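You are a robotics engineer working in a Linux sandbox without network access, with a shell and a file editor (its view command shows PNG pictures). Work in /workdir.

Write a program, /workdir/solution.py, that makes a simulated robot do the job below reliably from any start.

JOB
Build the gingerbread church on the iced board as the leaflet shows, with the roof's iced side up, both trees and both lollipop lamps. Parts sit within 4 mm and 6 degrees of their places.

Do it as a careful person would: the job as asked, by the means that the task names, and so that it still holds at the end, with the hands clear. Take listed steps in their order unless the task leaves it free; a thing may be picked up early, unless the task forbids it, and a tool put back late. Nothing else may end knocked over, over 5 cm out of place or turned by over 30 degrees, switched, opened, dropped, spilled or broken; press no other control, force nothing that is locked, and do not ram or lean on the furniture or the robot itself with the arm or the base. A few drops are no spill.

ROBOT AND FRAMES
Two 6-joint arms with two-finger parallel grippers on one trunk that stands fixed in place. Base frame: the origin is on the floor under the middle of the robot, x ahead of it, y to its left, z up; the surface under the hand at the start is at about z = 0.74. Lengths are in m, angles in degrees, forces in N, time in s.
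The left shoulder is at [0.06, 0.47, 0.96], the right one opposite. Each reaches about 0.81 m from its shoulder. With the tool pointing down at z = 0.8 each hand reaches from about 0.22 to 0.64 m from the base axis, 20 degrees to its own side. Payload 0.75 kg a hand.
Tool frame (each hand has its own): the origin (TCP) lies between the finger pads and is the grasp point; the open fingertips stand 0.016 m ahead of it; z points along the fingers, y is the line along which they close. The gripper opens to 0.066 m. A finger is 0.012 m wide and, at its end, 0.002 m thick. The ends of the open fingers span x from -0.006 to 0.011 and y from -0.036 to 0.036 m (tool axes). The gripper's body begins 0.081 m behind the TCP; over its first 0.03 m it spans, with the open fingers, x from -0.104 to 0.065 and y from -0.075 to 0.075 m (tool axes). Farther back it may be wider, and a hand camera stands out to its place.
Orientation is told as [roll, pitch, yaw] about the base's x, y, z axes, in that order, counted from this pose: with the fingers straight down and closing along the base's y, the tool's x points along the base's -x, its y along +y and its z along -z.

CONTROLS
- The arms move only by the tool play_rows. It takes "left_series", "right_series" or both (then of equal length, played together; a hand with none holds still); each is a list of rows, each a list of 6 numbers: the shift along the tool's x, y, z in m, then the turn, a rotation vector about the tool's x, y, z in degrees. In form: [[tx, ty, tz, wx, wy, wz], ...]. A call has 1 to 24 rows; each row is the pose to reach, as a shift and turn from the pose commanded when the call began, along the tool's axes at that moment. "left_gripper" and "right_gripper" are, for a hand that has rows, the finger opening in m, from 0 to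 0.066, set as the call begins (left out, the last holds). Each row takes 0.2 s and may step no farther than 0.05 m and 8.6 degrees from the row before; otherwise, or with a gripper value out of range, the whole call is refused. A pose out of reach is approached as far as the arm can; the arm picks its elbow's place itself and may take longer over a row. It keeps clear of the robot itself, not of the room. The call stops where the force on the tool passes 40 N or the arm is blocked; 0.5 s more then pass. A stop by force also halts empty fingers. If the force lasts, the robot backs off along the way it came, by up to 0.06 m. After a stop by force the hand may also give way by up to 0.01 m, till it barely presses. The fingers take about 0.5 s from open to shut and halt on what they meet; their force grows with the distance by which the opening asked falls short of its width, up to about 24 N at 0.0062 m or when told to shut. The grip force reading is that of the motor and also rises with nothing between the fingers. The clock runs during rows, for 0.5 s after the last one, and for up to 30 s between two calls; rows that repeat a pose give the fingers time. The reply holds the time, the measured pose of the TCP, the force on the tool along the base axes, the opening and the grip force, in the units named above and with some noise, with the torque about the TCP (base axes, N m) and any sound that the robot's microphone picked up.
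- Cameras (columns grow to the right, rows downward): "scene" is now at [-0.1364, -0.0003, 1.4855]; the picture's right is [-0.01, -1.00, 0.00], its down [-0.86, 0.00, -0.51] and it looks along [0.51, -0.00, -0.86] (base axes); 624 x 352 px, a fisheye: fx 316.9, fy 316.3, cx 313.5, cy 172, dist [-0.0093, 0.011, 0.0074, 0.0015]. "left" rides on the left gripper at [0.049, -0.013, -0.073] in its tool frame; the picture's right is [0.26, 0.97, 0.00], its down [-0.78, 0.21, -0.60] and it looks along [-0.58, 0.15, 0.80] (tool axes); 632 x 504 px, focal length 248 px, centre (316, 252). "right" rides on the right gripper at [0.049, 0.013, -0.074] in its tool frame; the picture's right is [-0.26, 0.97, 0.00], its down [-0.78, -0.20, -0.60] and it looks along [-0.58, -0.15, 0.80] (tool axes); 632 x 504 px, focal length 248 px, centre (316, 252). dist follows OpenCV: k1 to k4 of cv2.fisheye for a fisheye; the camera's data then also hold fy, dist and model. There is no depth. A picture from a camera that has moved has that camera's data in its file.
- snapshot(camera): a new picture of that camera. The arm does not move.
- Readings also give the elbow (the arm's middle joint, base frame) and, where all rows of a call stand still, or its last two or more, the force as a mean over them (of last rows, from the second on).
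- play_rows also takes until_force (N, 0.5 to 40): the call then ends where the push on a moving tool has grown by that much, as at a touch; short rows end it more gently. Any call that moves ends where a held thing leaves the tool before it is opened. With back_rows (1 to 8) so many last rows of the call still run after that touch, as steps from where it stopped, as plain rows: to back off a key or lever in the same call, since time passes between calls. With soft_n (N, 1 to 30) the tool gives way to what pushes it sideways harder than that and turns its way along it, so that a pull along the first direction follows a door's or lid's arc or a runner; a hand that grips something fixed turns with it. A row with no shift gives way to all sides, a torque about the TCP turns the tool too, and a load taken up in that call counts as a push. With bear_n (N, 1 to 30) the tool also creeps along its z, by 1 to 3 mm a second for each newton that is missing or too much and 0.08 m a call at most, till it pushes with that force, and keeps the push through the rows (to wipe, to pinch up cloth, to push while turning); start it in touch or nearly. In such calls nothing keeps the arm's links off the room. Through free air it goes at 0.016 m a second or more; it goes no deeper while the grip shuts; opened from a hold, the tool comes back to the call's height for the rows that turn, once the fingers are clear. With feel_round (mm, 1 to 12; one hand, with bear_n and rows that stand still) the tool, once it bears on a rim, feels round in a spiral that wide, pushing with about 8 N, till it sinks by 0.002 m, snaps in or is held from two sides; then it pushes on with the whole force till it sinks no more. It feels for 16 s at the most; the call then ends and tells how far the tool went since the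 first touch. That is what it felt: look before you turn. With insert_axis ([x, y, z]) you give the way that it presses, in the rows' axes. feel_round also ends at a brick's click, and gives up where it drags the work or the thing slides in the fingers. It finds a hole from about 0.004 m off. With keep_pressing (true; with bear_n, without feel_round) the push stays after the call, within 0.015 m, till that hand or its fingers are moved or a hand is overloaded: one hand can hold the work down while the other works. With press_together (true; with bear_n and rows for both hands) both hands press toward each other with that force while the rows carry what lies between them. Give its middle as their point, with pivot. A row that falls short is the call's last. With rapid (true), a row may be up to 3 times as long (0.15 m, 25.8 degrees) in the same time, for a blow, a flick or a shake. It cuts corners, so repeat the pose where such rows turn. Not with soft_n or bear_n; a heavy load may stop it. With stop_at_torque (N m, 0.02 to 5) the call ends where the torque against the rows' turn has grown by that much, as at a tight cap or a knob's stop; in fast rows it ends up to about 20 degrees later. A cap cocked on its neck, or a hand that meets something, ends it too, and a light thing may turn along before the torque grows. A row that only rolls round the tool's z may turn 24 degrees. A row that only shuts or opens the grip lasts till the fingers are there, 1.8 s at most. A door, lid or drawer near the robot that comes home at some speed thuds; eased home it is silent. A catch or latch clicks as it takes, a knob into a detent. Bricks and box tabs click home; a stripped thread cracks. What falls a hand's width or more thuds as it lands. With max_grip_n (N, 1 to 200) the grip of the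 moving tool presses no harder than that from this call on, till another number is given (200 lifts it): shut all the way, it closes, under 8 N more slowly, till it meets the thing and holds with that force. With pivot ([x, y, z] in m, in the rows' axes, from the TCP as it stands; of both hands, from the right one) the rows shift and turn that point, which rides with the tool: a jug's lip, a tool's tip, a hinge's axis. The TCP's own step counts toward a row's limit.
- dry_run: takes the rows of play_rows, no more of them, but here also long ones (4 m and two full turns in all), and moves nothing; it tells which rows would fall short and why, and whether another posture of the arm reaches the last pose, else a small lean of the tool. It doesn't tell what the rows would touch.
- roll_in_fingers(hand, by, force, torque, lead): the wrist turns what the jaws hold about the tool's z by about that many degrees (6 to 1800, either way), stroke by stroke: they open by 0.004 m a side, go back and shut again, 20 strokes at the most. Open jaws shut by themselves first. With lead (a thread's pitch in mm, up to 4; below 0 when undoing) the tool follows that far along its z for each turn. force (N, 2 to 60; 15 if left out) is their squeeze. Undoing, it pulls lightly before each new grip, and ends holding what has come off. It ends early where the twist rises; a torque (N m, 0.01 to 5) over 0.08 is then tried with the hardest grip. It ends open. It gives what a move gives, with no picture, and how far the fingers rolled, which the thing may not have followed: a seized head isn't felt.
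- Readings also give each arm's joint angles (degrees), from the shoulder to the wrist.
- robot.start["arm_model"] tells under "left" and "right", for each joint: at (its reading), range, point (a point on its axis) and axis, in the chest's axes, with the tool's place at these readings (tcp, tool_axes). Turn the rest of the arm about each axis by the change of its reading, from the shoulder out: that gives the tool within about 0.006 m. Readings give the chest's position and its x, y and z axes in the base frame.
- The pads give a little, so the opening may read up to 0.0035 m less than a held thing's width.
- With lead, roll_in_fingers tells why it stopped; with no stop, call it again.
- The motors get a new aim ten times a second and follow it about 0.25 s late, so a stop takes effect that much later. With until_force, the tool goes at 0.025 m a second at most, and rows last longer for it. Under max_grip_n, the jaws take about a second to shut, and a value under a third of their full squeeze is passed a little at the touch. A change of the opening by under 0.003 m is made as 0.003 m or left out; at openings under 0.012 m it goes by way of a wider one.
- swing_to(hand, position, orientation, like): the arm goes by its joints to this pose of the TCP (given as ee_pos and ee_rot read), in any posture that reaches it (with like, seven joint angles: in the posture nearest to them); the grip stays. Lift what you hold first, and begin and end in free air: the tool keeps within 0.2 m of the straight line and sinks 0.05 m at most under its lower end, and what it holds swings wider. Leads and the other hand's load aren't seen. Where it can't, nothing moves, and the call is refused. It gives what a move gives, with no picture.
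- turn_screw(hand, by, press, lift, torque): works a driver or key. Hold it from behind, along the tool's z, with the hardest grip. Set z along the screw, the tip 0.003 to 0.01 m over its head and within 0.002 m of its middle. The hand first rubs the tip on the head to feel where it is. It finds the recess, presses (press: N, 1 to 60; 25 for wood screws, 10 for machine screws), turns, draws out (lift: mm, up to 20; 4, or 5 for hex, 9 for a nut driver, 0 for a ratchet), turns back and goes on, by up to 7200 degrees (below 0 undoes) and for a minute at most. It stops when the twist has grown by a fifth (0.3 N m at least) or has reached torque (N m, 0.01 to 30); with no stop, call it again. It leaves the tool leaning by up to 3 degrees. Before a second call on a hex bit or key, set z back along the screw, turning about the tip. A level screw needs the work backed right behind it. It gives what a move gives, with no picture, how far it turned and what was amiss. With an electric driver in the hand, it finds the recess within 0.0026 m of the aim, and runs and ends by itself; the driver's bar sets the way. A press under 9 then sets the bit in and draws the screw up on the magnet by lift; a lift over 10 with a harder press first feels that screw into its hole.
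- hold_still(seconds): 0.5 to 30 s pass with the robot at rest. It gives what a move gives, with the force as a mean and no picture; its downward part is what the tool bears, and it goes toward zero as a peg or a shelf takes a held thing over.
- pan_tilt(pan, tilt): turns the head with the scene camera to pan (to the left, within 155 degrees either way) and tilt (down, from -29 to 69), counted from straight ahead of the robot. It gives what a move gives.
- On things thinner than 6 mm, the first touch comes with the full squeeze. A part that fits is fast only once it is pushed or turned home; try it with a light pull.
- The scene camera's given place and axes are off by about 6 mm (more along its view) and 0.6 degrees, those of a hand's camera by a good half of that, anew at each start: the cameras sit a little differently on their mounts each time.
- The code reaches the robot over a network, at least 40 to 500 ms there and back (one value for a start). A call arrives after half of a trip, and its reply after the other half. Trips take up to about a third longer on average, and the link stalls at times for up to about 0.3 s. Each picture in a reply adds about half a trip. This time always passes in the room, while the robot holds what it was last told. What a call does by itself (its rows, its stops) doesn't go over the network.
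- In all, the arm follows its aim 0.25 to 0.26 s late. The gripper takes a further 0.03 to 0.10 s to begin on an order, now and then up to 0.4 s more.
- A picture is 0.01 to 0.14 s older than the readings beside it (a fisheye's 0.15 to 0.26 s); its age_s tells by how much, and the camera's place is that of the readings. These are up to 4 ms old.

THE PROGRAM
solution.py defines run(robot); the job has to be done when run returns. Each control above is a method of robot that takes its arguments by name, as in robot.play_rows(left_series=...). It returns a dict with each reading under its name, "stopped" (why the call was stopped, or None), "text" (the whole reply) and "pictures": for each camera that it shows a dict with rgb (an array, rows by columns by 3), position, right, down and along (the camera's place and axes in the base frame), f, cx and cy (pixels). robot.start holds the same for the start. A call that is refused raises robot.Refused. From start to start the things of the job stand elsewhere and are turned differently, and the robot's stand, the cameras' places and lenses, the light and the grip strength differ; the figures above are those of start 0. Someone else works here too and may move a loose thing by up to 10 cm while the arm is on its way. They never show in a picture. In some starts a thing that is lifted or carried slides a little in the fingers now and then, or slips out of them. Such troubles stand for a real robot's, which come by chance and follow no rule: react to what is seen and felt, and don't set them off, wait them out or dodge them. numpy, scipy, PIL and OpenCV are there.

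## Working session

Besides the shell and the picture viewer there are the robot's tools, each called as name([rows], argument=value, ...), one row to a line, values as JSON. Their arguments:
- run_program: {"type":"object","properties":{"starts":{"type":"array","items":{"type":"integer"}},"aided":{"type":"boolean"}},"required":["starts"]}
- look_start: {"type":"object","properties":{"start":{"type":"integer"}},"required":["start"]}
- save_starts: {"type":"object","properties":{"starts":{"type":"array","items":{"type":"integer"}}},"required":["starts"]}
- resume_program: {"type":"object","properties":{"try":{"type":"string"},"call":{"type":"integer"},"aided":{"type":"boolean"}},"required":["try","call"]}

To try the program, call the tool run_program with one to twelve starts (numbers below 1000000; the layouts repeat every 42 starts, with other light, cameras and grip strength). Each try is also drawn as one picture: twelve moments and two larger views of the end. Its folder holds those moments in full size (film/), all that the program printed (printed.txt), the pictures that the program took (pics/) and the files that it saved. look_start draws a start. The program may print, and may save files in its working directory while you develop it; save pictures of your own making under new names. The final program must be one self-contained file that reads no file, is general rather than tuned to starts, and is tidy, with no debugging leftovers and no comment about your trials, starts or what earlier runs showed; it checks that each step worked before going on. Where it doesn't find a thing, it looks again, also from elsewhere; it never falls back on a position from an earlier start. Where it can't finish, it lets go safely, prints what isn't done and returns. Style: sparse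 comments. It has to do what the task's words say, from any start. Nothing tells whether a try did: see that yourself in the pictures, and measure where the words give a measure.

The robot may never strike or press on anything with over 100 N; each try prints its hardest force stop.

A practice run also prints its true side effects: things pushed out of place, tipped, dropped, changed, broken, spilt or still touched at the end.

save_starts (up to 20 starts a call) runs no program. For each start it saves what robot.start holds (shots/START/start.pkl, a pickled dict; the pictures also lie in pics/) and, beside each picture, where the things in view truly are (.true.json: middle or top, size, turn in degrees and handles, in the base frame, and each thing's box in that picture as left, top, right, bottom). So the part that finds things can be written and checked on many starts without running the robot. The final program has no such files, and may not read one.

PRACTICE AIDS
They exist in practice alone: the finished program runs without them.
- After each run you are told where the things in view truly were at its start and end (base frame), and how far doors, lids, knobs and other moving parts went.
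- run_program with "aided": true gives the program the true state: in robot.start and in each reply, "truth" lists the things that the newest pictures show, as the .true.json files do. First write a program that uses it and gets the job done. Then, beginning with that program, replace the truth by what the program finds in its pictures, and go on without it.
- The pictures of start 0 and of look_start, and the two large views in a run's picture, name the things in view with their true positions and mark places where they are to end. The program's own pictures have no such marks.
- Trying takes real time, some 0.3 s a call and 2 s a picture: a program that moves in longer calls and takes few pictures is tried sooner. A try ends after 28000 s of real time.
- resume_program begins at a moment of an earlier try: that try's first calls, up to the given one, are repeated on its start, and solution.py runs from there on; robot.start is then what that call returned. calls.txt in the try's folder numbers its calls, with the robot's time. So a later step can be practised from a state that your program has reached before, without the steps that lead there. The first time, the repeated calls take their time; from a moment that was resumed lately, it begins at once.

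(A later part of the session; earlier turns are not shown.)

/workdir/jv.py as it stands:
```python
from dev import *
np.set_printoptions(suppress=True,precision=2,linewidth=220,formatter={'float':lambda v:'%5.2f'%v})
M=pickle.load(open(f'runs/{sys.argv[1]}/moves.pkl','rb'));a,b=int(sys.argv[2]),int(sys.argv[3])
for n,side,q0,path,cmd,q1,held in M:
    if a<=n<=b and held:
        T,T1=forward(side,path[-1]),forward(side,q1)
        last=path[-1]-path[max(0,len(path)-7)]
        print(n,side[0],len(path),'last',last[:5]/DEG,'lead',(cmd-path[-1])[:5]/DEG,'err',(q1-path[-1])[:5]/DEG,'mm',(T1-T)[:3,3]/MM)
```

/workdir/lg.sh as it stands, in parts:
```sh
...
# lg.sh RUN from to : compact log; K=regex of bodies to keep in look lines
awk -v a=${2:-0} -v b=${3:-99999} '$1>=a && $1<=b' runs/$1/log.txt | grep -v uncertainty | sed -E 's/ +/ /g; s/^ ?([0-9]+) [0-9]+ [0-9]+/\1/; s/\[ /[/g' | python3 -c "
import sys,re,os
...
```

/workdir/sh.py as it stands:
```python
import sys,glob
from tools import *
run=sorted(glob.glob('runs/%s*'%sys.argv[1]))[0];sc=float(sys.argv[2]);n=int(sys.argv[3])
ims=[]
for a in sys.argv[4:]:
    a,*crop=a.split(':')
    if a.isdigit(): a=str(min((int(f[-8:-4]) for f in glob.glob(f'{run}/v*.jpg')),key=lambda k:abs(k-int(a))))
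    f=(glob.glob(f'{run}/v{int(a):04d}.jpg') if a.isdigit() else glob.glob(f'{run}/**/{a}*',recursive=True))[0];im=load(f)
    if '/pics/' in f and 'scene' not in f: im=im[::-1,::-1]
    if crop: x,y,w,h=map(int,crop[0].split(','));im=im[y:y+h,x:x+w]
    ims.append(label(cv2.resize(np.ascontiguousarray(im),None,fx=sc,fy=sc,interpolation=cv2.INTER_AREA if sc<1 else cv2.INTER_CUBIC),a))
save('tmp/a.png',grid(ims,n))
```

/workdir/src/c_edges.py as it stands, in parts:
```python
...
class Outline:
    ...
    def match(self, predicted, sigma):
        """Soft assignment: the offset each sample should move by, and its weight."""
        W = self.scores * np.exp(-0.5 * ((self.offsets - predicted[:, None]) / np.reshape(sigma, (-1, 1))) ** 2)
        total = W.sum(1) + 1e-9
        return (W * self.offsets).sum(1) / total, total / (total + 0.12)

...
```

View /workdir/tmp/a.png

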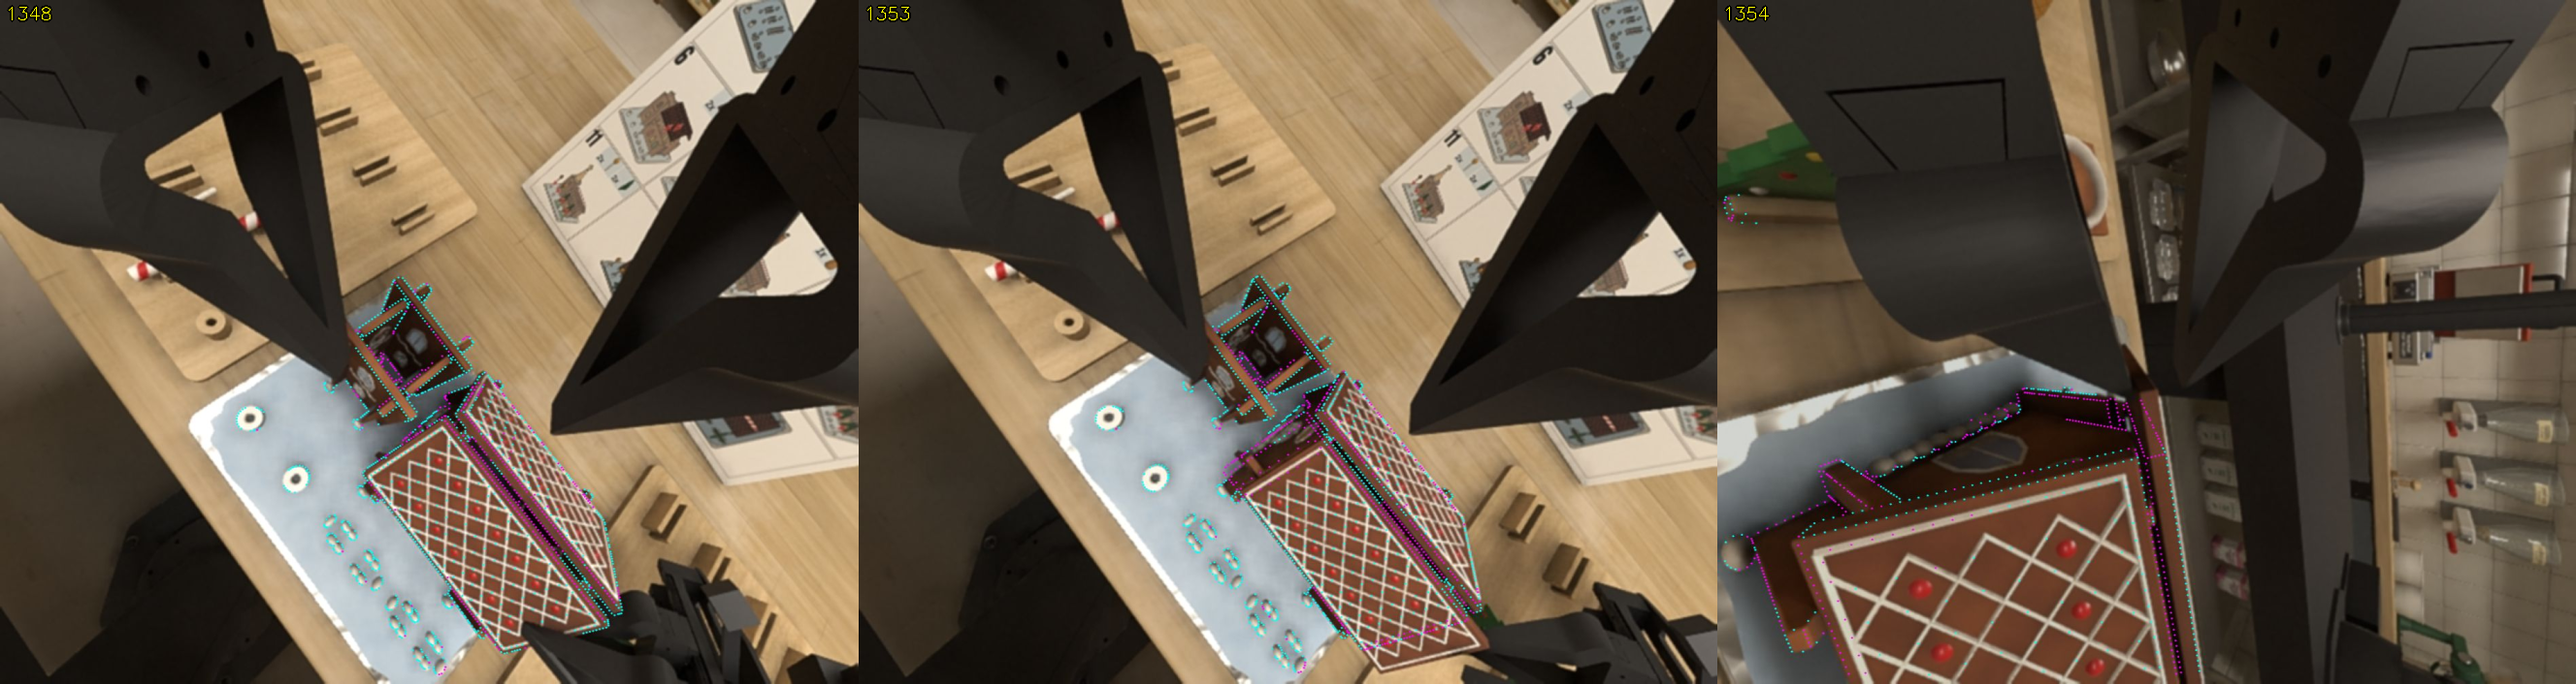

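```bash
cd /workdir && grep -E "=====|placed|FAILED|!!|straighten|plan |put_aside|lose|hunt|confirm|take" runs/062_start96/log.txt | sed -E 's/ +/ /g; s/^ ?([0-9]+) [0-9]+ [0-9]+/\1/' | cut -c1-150 | awk '$1>=885' | head -70; grep -E "draw_board|hunt lolli" runs/062_start96/log.txt | head -5 | cut -c1-120
```

```text
889 placed 17 upper tree half [ 0.2 -0.3 -0.4 mm 0.1 -0.1 0.0 deg] true-est [ 2.9 -0.5 0.4] tilt 0 yaw 180.0
893 ===== 18 lollipop
895 confirm lollipop True true-est - 
895 plan NONE 
897 confirm lollipop True true-est - 
904 take lollipop [ -2.6 -0.0 -1.2 mm 0.0 -0.5 0.0 deg] (12.8s)
908 lose lollipop 
915 hunt lollipop [513. 192. 744.] 0.81 [ 0.32 -0.95 0.02] - 
921 confirm lollipop True true-est - (19.9s)
921 put_aside True (88.3s)
921 plan NONE 
923 confirm lollipop True true-est - (5.7s)
931 take lollipop [ -3.6 -0.0 0.1 mm 0.0 -0.5 -0.0 deg] (17.0s)
935 lose lollipop 
942 hunt lollipop [343. 618. 742.] 0.77 [ 0.86 -0.49 0.12] - 
947 confirm lollipop True true-est - (12.2s)
947 put_aside True (86.3s)
947 plan l [-7. 0. 69.] dir [ 0.71 -0.02 -0.71] release [ 0.0 0.0 4.2 mm -0.0 -0.0 166.6 deg] cost 5.4 
954 take lollipop [ -0.2 0.0 2.1 mm 0.0 0.3 0.0 deg] (14.4s)
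955 plan l [-5. 0. 68.] dir [ 0.7 -0.02 -0.71] release [ 0.0 0.0 4.2 mm -0.0 -0.0 165.0 deg] cost 0.1 
982 placed 18 lollipop [ -0.3 -0.0 -1.1 mm 4.6 5.0 0.6 deg] true-est -
990 confirm lollipop True true-est - (18.7s)
997 take lollipop [ -1.1 0.0 1.5 mm -0.0 -0.0 0.0 deg] (16.4s)
1015 straighten lollipop [ -0.2 0.2 -1.1 mm 8.7 2.7 -0.7 deg] (123.5s)
1022 confirm lollipop True true-est - (13.7s)
1028 take lollipop [ -1.8 -0.0 1.7 mm 0.0 -0.1 -0.0 deg] (13.5s)
1046 straighten lollipop [ -0.1 0.7 -1.4 mm 9.0 2.1 0.1 deg] (103.2s)
1056 confirm lollipop True true-est - (19.7s)
1062 take lollipop [ -0.6 0.0 1.2 mm -0.0 0.0 -0.0 deg] (12.4s)
1080 straighten lollipop [ -0.0 -0.0 0.0 mm 0.0 0.0 0.0 deg] (113.6s)
1089 confirm lollipop False true-est - (18.7s)
1089 lose lollipop 
1089 ===== 18 lollipop
1092 confirm lollipop True true-est [ 0.4 -1.3 3. ] tilt 90 yaw -108.0 (5.6s)
1092 plan NONE 
1094 confirm lollipop True true-est [ 0.4 -1.3 3. ] tilt 90 yaw -108.0 
1101 take lollipop [ -0.2 -0.0 1.8 mm -0.0 -0.1 0.0 deg] (12.0s)
1105 lose lollipop 
1111 hunt lollipop [489. 611. 740.] 0.82 [ 0.62 -0.77 0.11] [-0. -1.2 6. ] tilt 83 yaw 14.0 
1138 hunt lollipop [320. 152. 750.] 0.63 [-0.9 -0.41 0.13] - 
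1142 confirm lollipop True true-est - (11.2s)
1142 put_aside True (130.7s)
1142 plan NONE 
1144 confirm lollipop True true-est - (4.8s)
1144 put_aside False (5.1s)
1144 FAILED in carry no way to carry the lollipop
1146 ===== 18 lollipop
1148 confirm lollipop True true-est - (5.0s)
1148 plan NONE 
1150 confirm lollipop True true-est - (4.2s)
1150 put_aside False (4.5s)
1150 FAILED in carry no way to carry the lollipop
1151 ===== 18 lollipop
1153 confirm lollipop True true-est [ 0.4 -0.9 2.1] tilt 83 yaw 14.0 
1153 plan l [-7. 0. 69.] dir [ 0.71 -0.01 -0.71] release [ 0.0 0.0 4.2 mm -0.0 -0.0 165.5 deg] cost 9.0 
1159 take lollipop [ -1.0 0.0 0.9 mm 0.0 0.2 -0.0 deg] (11.6s)
1160 plan l [-5. 0. 69.] dir [ 0.7 -0.01 -0.71] release [ 0.0 0.0 4.2 mm -0.0 -0.0 165.0 deg] cost 0.1 
1188 placed 18 lollipop [ -0.1 -0.4 -0.3 mm 0.1 -0.0 -0.4 deg] true-est [ 2.3 -1.6 -0.3] tilt 0 yaw 89.0
1190 ===== 19 lollipop
1192 confirm lollipop True true-est [-32.7 21.8 28.1] tilt 0 yaw 89.0 (4.6s)
1192 plan NONE 
1194 confirm lollipop True true-est [-32.8 21.8 28.1] tilt 0 yaw 89.0 (5.4s)
1194 put_aside False (5.6s)
1194 FAILED in carry no way to carry the lollipop
1195 ===== 19 lollipop
1197 confirm lollipop True true-est [-32.8 21.8 28.1] tilt 0 yaw 89.0 (4.5s)
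1197 plan NONE 
1199 confirm lollipop True true-est [-32.8 21.8 28.1] tilt 0 yaw 89.0 (5.5s)
1199 put_aside False (6.2s)
1199 FAILED in carry no way to carry the lollipop
  12    22   50 hunt lollipop [344. 305. 745.] 0.81 [-0.83 -0.55  0.05] [-47.3  -3.3   4.8] tilt 93 yaw -1.0 (9.1s)
  12    22   52 hunt lollipop [301. 309. 745.] 0.79 [-0.17 -0.99  0.04] [-4.2 -7.2  5.2] tilt 93 yaw -1.0 
  54   149  276 hunt lollipop [428. 624. 743.] 0.78 [-0.95  0.31  0.07] [ 2.  -0.4  6.2] tilt 90 yaw -108.0 
  71   197  320 draw_board_near [351.05 131.47 750.66] -90.6 (105.8s)
  75   205  329 draw_board_near [351.1  131.59 751.06] -90.6 
```

```bash
cd /workdir && awk '$1>=955 && $1<=1084' runs/062_start96/log.txt | grep -vE "uncert" | sed -E 's/ +/ /g; s/^ ?([0-9]+) [0-9]+ [0-9]+/\1/' | python3 -c "
import sys,re
for l in sys.stdin:
    if ' look ' in l: l=' '.join(w for w in l.split() if ':' not in w or re.match('lo2',w))
    print(l.rstrip()[:150])" | awk '$1<=983 || $1>=1056'; python3 sh.py 062_start96 0.45 4 959 962 981 982 1014 1045 1063 1072 1074 1079 1080 1142
```

```text
955 line l off [ 0.1 0.3 -1.0 mm 0.0 -0.2 0.1 deg] f [ 5. 0.4 -4.5]
955 plan l [-5. 0. 68.] dir [ 0.7 -0.02 -0.71] release [ 0.0 0.0 4.2 mm -0.0 -0.0 165.0 deg] cost 0.1
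958 look l lo21:67/111
958 watch NOVIEW
958 watch NOVIEW
958 watch NOVIEW
958 measure_held lollipop in hand [ -5.1 0.2 68.2 mm 1.7 136.1 -1.2 deg] true-est -
959 line l off [ 0.7 0.7 0.8 mm -0.1 -0.1 0.1 deg] f [ 0.8 -1.2 1.5] part [ -0.7 0.8 12.8 mm 0.1 -0.2 0.1 deg]
960 look r
961 line l off [ -0.5 1.9 0.1 mm 0.2 0.0 0.1 deg] f [-0.3 2.3 2. ] part [ -2.3 -0.6 12.1 mm -0.0 0.1 0.1 deg]
962 line l off [ -0.4 0.5 -0.2 mm 0.0 0.1 -0.2 deg] f [-0.1 1.7 0.9] part [ -0.7 -0.5 11.8 mm -0.1 -0.0 -0.2 deg]
963 sink part [ 0.2 -0.5 6.3 mm -0.1 -0.2 -0.2 deg] step 6.4 f [ 0.4 -0.9 1.1]
964 sink part [ 0.1 -0.4 4.4 mm -0.1 -0.2 -0.2 deg] step 1.5 f [-0.7 -1.3 1.9]
965 sink part [ 0.2 -0.4 3.4 mm -0.0 -0.2 -0.3 deg] step 1.5 f [ 0.3 -0.3 1.4]
966 sink part [ 0.1 -0.4 1.5 mm -0.1 -0.2 -0.3 deg] step 1.5 f [-0.1 0.2 2.4]
967 sink part [ 0.3 -0.5 -0.1 mm -0.1 -0.2 -0.3 deg] step 1.5 f [ 0.2 -0.1 1.8]
968 sink part [ 0.2 -0.8 -2.0 mm -0.1 -0.2 -0.4 deg] step 2.0 f [ 0. -0.4 2.5]
968 peck lollipop 9 through (23.7s)
969 look r
970 look l lo21:62/93
970 watch NOVIEW
970 watch NOVIEW
970 watch NOVIEW
970 measure_held lollipop in hand [ -5.9 0.2 68.5 mm 1.6 134.9 -1.4 deg] true-est -
972 look r
974 look r
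978 grip l 21.0 -> 21.3 0.1 N
979 grip l 27 -> 27.3 0.0 N
980 line l off [ 0.1 0.5 0.5 mm 0.1 -0.2 0.1 deg] f [-2.5 5.4 1.2]
981 look r
982 look l lo21:72/107
982 placed 18 lollipop [ -0.3 -0.0 -1.1 mm 4.6 5.0 0.6 deg] true-est -
1056 look l lo21:76/75
1056 confirm lollipop True true-est - (19.7s)
1058 look l lo21:71/87
1059 grip l 34 -> 34.8 0.0 N
1060 line l off [ -0.0 -1.2 0.7 mm 0.1 -0.0 0.2 deg] f [ 0. -1.2 2.5]
1061 line l off [ 0.1 -0.4 0.6 mm -0.1 0.1 -0.1 deg] f [-0.5 0.1 2.1]
1062 grip l 0 -> 15.0 2.9 N
1062 take lollipop [ -0.6 0.0 1.2 mm -0.0 0.0 -0.0 deg] (12.4s)
1063 look l lo21:72/68
1066 look r lo21:76/18
1066 watch NOVIEW
1068 look r lo21:62/13
1068 measure_held lollipop in hand [ -1.0 3.7 58.6 mm -136.4 102.2 18.2 deg] true-est - (37.5s)
1070 look r lo21:65/33
1072 look r lo21:58/40
1076 grip l 21.0 -> 20.7 0.1 N
1077 grip l 27 -> 26.7 0.1 N
1078 line l off [ 0.6 -1.3 1.1 mm -0.3 -0.4 -0.0 deg] f [ 0.4 0.4 -4.6]
1079 look r lo21:7/84
1080 look l lo21:10/82
1080 straighten lollipop [ -0.0 -0.0 0.0 mm 0.0 0.0 0.0 deg] (113.6s)
```

View /workdir/tmp/a.png

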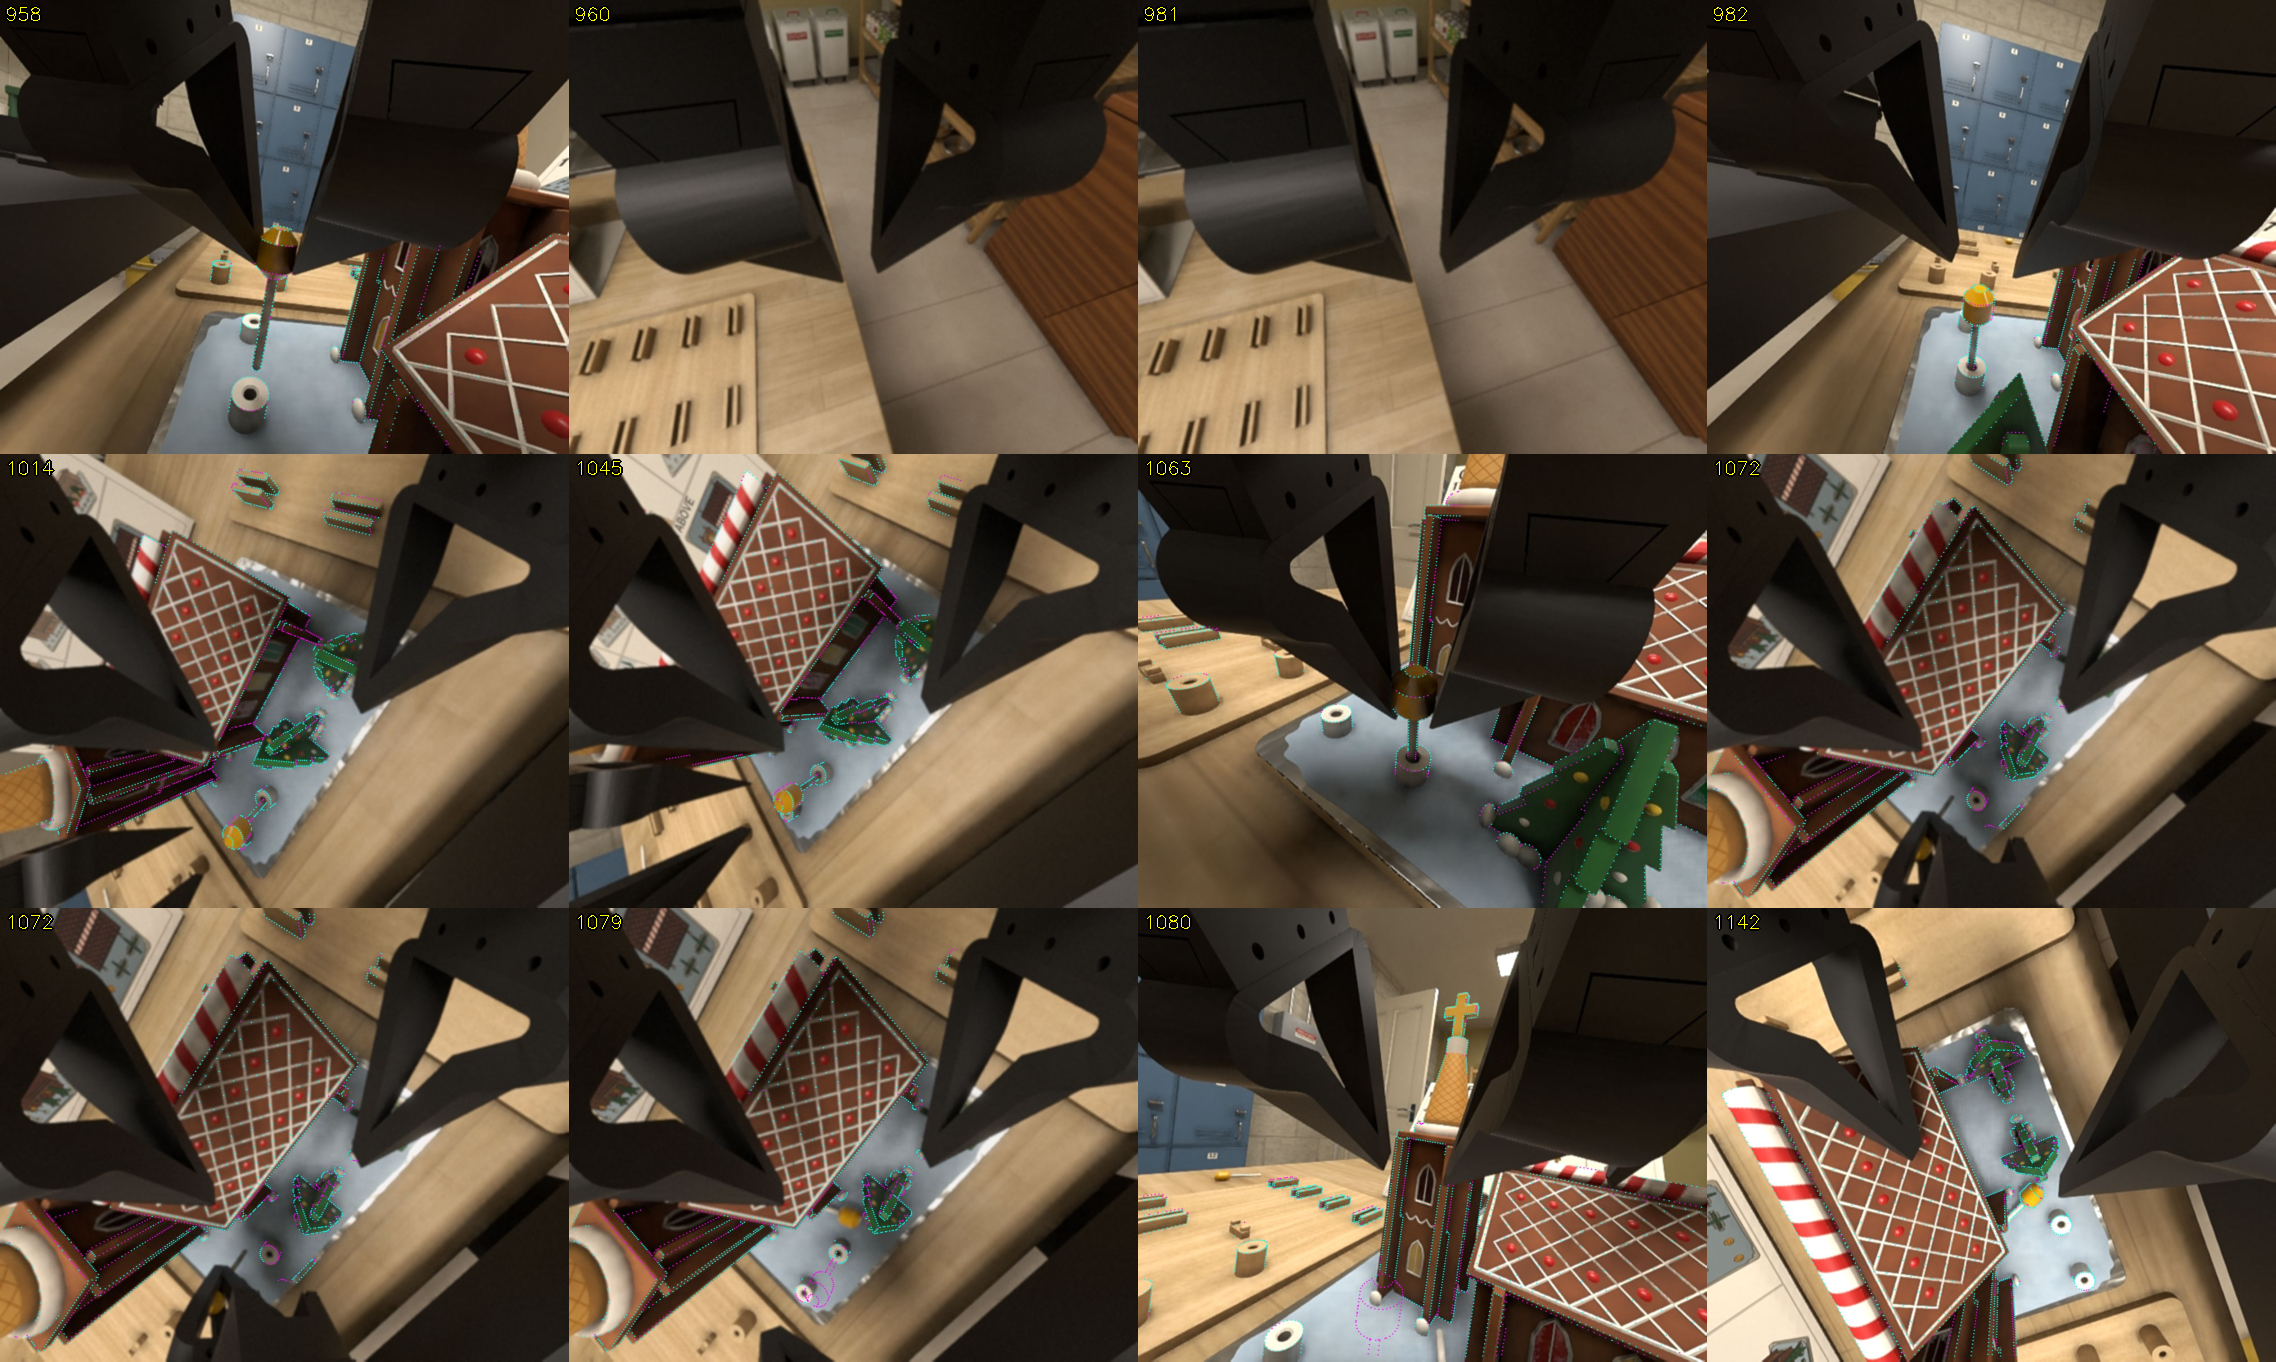

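```bash
cd /workdir && python3 sh.py 062_start96 1.0 4 1066:300,400,640,600 1068:300,400,640,600 1070:300,400,640,600 1072:300,400,640,600; python3 jv.py 062_start96 1060 1080 | cut -c1-200; awk '$1>=1063 && $1<=1072' runs/062_start96/log.txt | cut -c1-4,16-260
```

```text
1069 l 16 last [ 0.00  0.65  0.14  0.34 -0.73] lead [ 0.36 -0.50  0.01  0.36 -0.01] err [ 0.08  0.02  0.04  0.12 -0.09] mm [ 0.59  0.43 -0.20]
1071 l 22 last [-0.00  0.68  0.10  0.52 -0.54] lead [-0.29 -0.50  0.04  0.43  0.05] err [ 0.11  0.06  0.03 -0.22  0.15] mm [-0.13  1.39 -0.59]
1074 l 25 last [-0.00  0.70  0.04  0.34 -0.35] lead [-0.30 -0.51  0.07  0.50  0.11] err [ 0.02  0.11 -0.05  0.16 -0.00] mm [ 0.50 -0.27 -0.24]
1075 l 1 last [ 0.00  0.00  0.00  0.00  0.00] lead [ 0.02 -1.09 -0.27  0.37  0.22] err [ 0.01 -0.01 -0.00 -0.15 -0.01] mm [-0.30  0.20 -0.20]
1063 look l bo0:68/117 letr1:65/189 nawa4:64/29 ga5:63/40 ropa8:70/19 lotowa11:63/135 uptowa13:84/79 lotrha14:71/120 uptrha16:67/104 ca19:57/31 lo21:72/68 
1066 look r bo0:55/194 ritr2:56/45 ga5:68/57 ropa8:73/136 lotowa10:61/14 lotowa11:72/31 lotrha14:58/73 lotrha15:54/71 uptrha16:65/131 uptrha17:65/87 lo21:76/18 
1066 watch NOVIEW 
1068 look r bo0:54/122 ritr2:64/77 ga5:77/31 ga6:65/23 ropa7:62/14 ropa8:71/318 caca9:66/64 lotowa10:60/115 lotowa11:77/75 uptowa13:51/50 lotrha14:58/72 uptrha16:64/125 uptrha17:50/14 ca19:69/185 lo21:62/13 
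1068 measure_held lollipop in hand [ -1.0   3.7  58.6 mm -136.4 102.2  18.2 deg] true-est - (37.5s)
1070 look r bo0:53/114 ritr2:64/74 ga5:62/33 ga6:66/25 ropa7:64/15 ropa8:70/317 caca9:67/65 lotowa10:53/115 lotowa11:72/72 uptowa13:51/51 lotrha14:61/72 uptrha16:63/126 ca19:61/187 lo21:65/33 
1072 look r bo0:52/118 ritr2:65/71 ga5:56/37 ga6:65/23 ropa7:62/15 ropa8:70/312 caca9:65/66 lotowa10:53/113 lotowa11:77/72 uptowa13:50/50 lotrha14:58/65 uptrha16:62/124 ca19:67/183 lo21:58/40 
```

View /workdir/tmp/a.png

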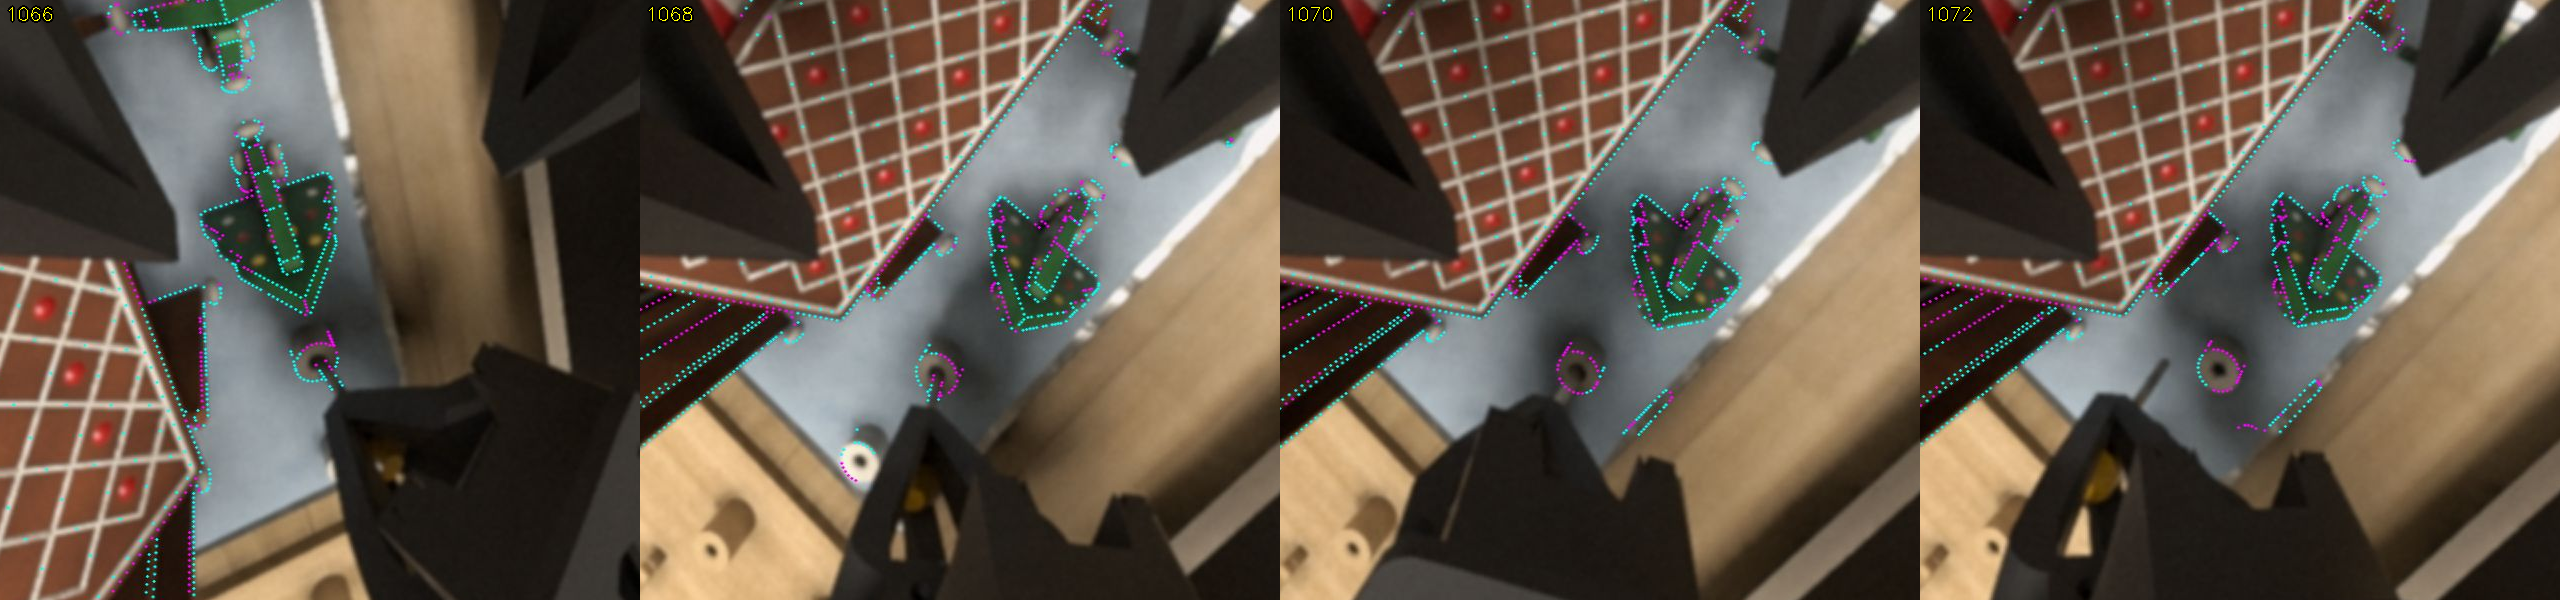

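```bash
cd /workdir && cat src/e_world.py; sed -n 95,132p src/b_shapes.py
```

```text
# ---------------------------------------------------------------- the estimate of where everything is

def spread(degrees, mm):
    return np.r_[np.ones(3) * degrees * DEG, np.ones(3) * mm * MM]


def level(degrees, mm, tilt=0.05, height=0.1):
    """The spread of a thing that rests on a level top."""
    return spread((tilt, tilt, degrees), (mm, mm, height))


def sight_error(body, eye):
    """The covariance that one picture leaves at best: little across the line of sight, more along it."""
    ray, radius, A = body.middle - eye[:3, 3], body.shape.radius, adjoint(moved(EYE, body.middle))
    depth, along = 0.2 * MM * min(norm(ray) / radius, 6), np.outer(unit(ray), unit(ray))
    tilt = depth / max(radius, 50 * MM)
    return A @ (block_diag(tilt ** 2 * (np.eye(3) - along), depth ** 2 * along) + np.diag(spread(0.08, 0.12) ** 2)) @ A.T


class Body:
    """Something with a pose relative to its parent, and six places in the world's covariance."""

    def __init__(self, world, kind, parent, local, sigma, shape=None):
        self.kind, self.parent, self.local, self.shape = kind, parent, local, shape or SHAPES.get(kind)
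        self.slot = slice(6 * len(world.bodies), 6 * len(world.bodies) + 6)
        self.known, self.fit, self.seen, self.strikes = True, 0.0, 0, 0
        world.bodies.append(self)
        world.P = np.pad(world.P, (0, 6))
        world.loosen(self, sigma)

    @property
    def pose(self):
        return self.parent.pose @ self.local if self.parent else self.local

    @property
    def middle(self):
        return apply(self.pose, self.shape.middle)

    def twists(self):
        return adjoint(self.pose)

    def nudged(self, local, step):
        return local @ expm(step)


class Joints(Body):
    """The tool pose as read, corrected by an offset per joint (kept in `local`)."""

    def __init__(self, world, side):
        super().__init__(world, 'joints', None, np.zeros(6), np.repeat([0.9, 3.5], 3) * DEG)
        self.side, self.q = side, np.zeros(6)

    @property
    def pose(self):
        return forward(self.side, self.q + self.local)

    def twists(self):
        return joint_twists(self.side, self.q + self.local)

    def nudged(self, local, step):
        return local + step


class World:
    """A Kalman filter over all poses, updated by fitting the shapes' edges to pictures."""

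    FAIR, GOOD = 0.35, 0.5

    def __init__(self):
        self.bodies, self.hands, self.P = [], [], np.zeros((0, 0))

    def loosen(self, body, sigma, frame=None):
        """Adds a spread, given in the body's own axes or in those of the pose `frame`."""
        A = np.diag(sigma) if frame is None else adjoint(inv(body.pose) @ frame) * sigma
        self.P[body.slot, body.slot] += A @ A.T

    def save(self):
        return self.P.copy(), [(b.parent, b.local, b.known) for b in self.bodies]

    def load(self, saved):
        self.P = saved[0].copy()
        for b, state in zip(self.bodies, saved[1]):
            b.parent, b.local, b.known = state

    def attach(self, body, parent, T, sigma, frame=None):
        """Forgets what was known of the body and puts it at the pose T."""
        body.parent, body.local, body.known = parent, inv(parent.pose) @ T if parent else T, True
        self.P[body.slot], self.P[:, body.slot] = 0, 0
        self.loosen(body, sigma, frame)

    def detach(self, body):
        """Lets the body stand by itself, keeping what ties its error to that of the others."""
        F = np.eye(len(self.P))
        F[body.slot] = adjoint(inv(body.pose)) @ self.jacobian(body)
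        body.parent, body.local, self.P = None, body.pose, F @ self.P @ F.T

    def fade(self, body, keep, sigma):
        body.local = expm(keep * logm(body.local))
        self.P[body.slot] *= keep
        self.P[:, body.slot] *= keep
        self.loosen(body, sigma * np.sqrt(1 - keep ** 2))

    def jacobian(self, body):
        J = np.zeros((6, len(self.P)))
        while body:
            J[:, body.slot], body = body.twists(), body.parent
        return J

    def covariance(self, body, seen_from):
        """Of the body's pose relative to another body, in its own axes."""
        J = adjoint(inv(body.pose)) @ (self.jacobian(body) - self.jacobian(seen_from))
        return J @ self.P @ J.T

    def placed(self, without=()):
        return [(b.shape, b.pose) for b in self.bodies if b.shape and b.known and b not in without]

    def scenery(self, eye):
        robot = [(s, T) for hand in self.hands for s, T in hand.placed() if s is not PALM_SHAPE or apart(T, eye)[0] > 120]
        return Scenery(self.placed() + robot, eye[:3, 3])

    def outlines(self, picture, camera, bodies, span):
        eye = camera.pose
        scenery = self.scenery(eye)
        found = {b: Outline(b.shape, b.pose, picture, eye, scenery) for b in bodies}
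        found = {b: o for b, o in found.items() if len(o.hue) >= 10}
        for o in found.values() if span else ():
            o.search(picture, span)
        return found

    def doubt(self, body, camera, outline):
        """How far, in pixels, the outline may lie from where it is expected."""
        J = outline.jacobian @ (self.jacobian(body) - self.jacobian(camera))
        return np.percentile(np.sqrt(np.abs(dot(J @ self.P, J))), 90)

    def absorb(self, picture, camera, bodies):
        """Updates by the sure bodies first, then by the others, leaving out those that don't fit."""
        for b in self.bodies:
            b.fit, b.seen = 0.0, 0
        waiting = [b for b in bodies if b.known]
        while found := self.outlines(picture, camera, waiting, 0):
            sure, saved = [b for b, o in found.items() if self.doubt(b, camera, o) < 3.5], self.save()
            group, least = (sure, self.FAIR) if sure else (list(found), self.GOOD - 0.05)
            guess = None if sure else self.coarse_step(picture, camera, group)
            while group:
                self.update(picture, camera, group, guess=guess)
                if all(b.fit > least for b in group):
                    break
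                self.load(saved)
                group = [b for b in group if b.fit > least]
            waiting = [b for b in found if b not in (sure or group or found)]

    def agreement(self):
        """How well the last picture fitted as a whole."""
        return sum(b.fit * b.seen for b in self.bodies) / (sum(b.seen for b in self.bodies) + 10)

    def overlap(self, body, T, others):
        """How deep, in mm, the body at the pose T would be in the others."""
        pairs = [pair for b in others for pair in ((b, body, inv(b.pose) @ T), (body, b, inv(T) @ b.pose))]
        return -min((a.shape.clearance(b.shape.skin, at, 1) for a, b, at in pairs), default=0)

    def refit(self, picture, camera, body, sigma, frame):
        """Looks farther afield for a body that doesn't fit; keeps the result only if it is possible and clearly better."""
        saved, before = self.save(), (body.fit, body.seen)
        others = [b for b in self.bodies if body.parent and body.parent in (b, b.parent) and b is not body and b.shape and b.known]
        limit = 1.6 + max(self.overlap(body, body.pose, others) - 1, 0)
        for scale in (0.4, 1, 2):
            self.loosen(body, scale * sigma, frame)
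            self.update(picture, camera, [body], guess=self.coarse_step(picture, camera, [body]))
            better = body.fit > max(self.GOOD, before[0] + 0.12) and body.seen > 0.5 * before[1]
            if better and self.overlap(body, body.pose, others) < limit:
                return
            self.load(saved)
        body.fit, body.seen = before

    def update(self, picture, camera, bodies, spans=(7, 3), guess=None):
        """Fits the bodies' edges; `guess` is a first step for the whole state. Returns the outlines used."""
        before = [b.local for b in self.bodies]
        step, P, found = np.zeros(len(self.P)) if guess is None else guess, self.P, {}
        for span in spans:
            self.restore(before, step)
            found = self.outlines(picture, camera, bodies, span)
            if not found:
                break
            G = np.concatenate([self.jacobian(b) - self.jacobian(camera) for b in found])
            prior, start = G @ self.P @ G.T, (G @ step).reshape(-1, 6)
            blocks = [slice(6 * k, 6 * k + 6) for k in range(len(found))]
            widths = []
            for (b, o), k in zip(found.items(), blocks):
                prior[k, k] += sight_error(b, camera.pose)
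                widths.append(np.clip(1.5 * np.sqrt(dot(o.jacobian @ prior[k, k], o.jacobian)), 0.9, span / 2))
            twist = start
            for relax in (1, 1, 0.7, 0.5, 0.35, 0.2, 0) if span > 3 else (1, 0.5, 0, 0):
                H, g = np.zeros_like(prior), np.zeros(len(prior))
                for (b, o), k, width, t, t0 in zip(found.items(), blocks, widths, twist, start):
                    sigma = 0.9 + relax * (width - 0.9)
                    target, o.weight = o.match(o.jacobian @ (t - t0), sigma)
                    weighted = o.jacobian.T * (o.weight * o.trust / sigma ** 2)
                    H[k, k], g[k] = weighted @ o.jacobian, weighted @ (target + o.jacobian @ t0)
                gain = np.linalg.solve(np.eye(len(g)) + H @ prior, np.c_[g, H])
                twist = (prior @ gain[:, 0]).reshape(-1, 6)
            PG = self.P @ G.T
            step, P = PG @ gain[:, 0], self.P - PG @ gain[:, 1:] @ PG.T
        self.restore(before, step)
        self.P = (P + P.T) / 2
        for b in bodies:
            b.fit, b.seen = (found[b].quality(), len(found[b].hue)) if b in found else (0.0, 0)
        return found

    def restore(self, locals_, step):
        for b, local in zip(self.bodies, locals_):
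            b.local = b.nudged(local, step[b.slot])

    def coarse_step(self, picture, camera, bodies):
        """Draws states from the spread and homes in on those in which the outlines have their hues inside only."""
        found, rng = self.outlines(picture, camera, bodies, 0), np.random.default_rng(0)
        samples = [(b, o, k) for b, o in found.items() for k in np.nonzero(o.behind != o.hue)[0]]
        if len(samples) < 10:
            return None
        samples = [samples[k] for k in rng.choice(len(samples), 260, p=share([len(o.hue) ** -0.5 for _, o, _ in samples]))]
        X, normal, hue = (np.array([getattr(o, name)[k] for _, o, k in samples]) for name in ('X', 'normal', 'hue'))
        values, vectors = np.linalg.eigh(self.P)
        root = vectors * np.sqrt(np.maximum(values, 0))
        twists = {b: ((self.jacobian(b) - self.jacobian(camera)) @ root).T for b in found}
        moves = np.concatenate([np.cross(twists[b][:, :3], o.X[k]) + twists[b][:, 3:] for b, o, k in samples], axis=1)
        modes = np.linalg.eigh(moves @ moves.T)[1][:, -min(6 * len(found), 9):].T
        moves, best = (modes @ moves).astype(np.float32), np.zeros((1, len(modes)))
        wide = int(np.clip(max(self.doubt(b, camera, o) for b, o in found.items()) / 5, 2.5, 6))
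        for scale, blur, count in ((1.2, wide + 0.5, 700 * wide), (0.4, wide + 0.5, 400 * wide), (0.25, 2.5, 800),
                                   (0.15, 1.5, 600), (0.08, 1.5, 400), (0.05, 1, 300)):
            z = np.r_[best, best[rng.integers(len(best), size=count)] + scale * rng.standard_normal((count, len(modes)))]
            pixels, out = picture.pixels(camera.pose, X + (z @ moves).reshape(len(z), -1, 3)), (1 + 0.6 * blur) * normal
            score = picture.hue_at(pixels - out, hue, blur) - picture.hue_at(pixels + out, hue, blur)
            best = z[np.argsort(0.002 * dot(z, z) - score.mean(1))[:12]]
        return root @ (best[0] @ modes)
FINGER = [(-76, -20, 20, 5, 29), (-52, -28, 31, 5, 29), (-40, -25, 22, 3, 27), (0, -8, 12, 0, 9), (15.7, -1.5, 8.5, 0, 2.6)]
PALM = [[(-112, -23, 23, -77, 77), (-73, -23, 23, -77, 77)], [(-96, 23, 66, -17, 17), (-76, 23, 66, -17, 17)],
        [(-140, -116, -20, -32, 32), (-90, -104, -20, -28, 28)], [(-205, -32, 32, -32, 32), (-112, -50, 36, -34, 34)]]


def robot_part(*stacks):
    """A shape with a skin of points (x, y, z, padding) for clearance checks, denser toward the fingertips."""
    s, skin = Shape(), []
    for sections in stacks:
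        s.taper(sections, BLACK)
        z, table = sections[-1][0], np.array(sections, float)
        while z >= sections[0][0]:
            gap = 4.5 if -12 < z < 20 else 9 if -70 < z < 20 else 20
            x0, x1, y0, y1 = (np.interp(z, table[:, 0], table[:, k]) for k in range(1, 5))
            xs, ys = (np.linspace(a, b, int(np.ceil((b - a) / gap)) + 1) for a, b in ((x0, x1), (y0, y1)))
            skin += [(x, y, z, 0.45 * (gap - 4.5)) for x in xs for y in ys if x in (x0, x1) or y in (y0, y1) or z == table[-1, 0]]
            z -= gap
    s.done().skin = np.array(skin) * MM
    return s


def link_part(start, end, radius):
    s = Shape().taper([(p[1], p[0] - radius, p[0] + radius, -radius, radius) for p in (start, end)], BLACK).done()
    s.skin = np.array([(x, 0, z, 1.25 * radius) for x, z in np.linspace(start, end, 9)]) * MM
    return s


FINGERS = robot_part(FINGER), robot_part([(z, x0, x1, -y1, -y0) for z, x0, x1, y0, y1 in FINGER])
PALM_SHAPE, UPPER_ARM_SHAPE, FOREARM_SHAPE = robot_part(*PALM), link_part((0, 0), (10, 320), 32), link_part((0, -10), (0, 315), 30)


def gripper(tool, opening):
    return [(PALM_SHAPE, tool), (FINGERS[0], tool @ shift(y=opening / 2)), (FINGERS[1], tool @ shift(y=-opening / 2))]


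@functools.cache
def gripper_skin(opening):
    return np.concatenate([placed_skin(s.skin, T) for s, T in gripper(EYE, opening)])
```

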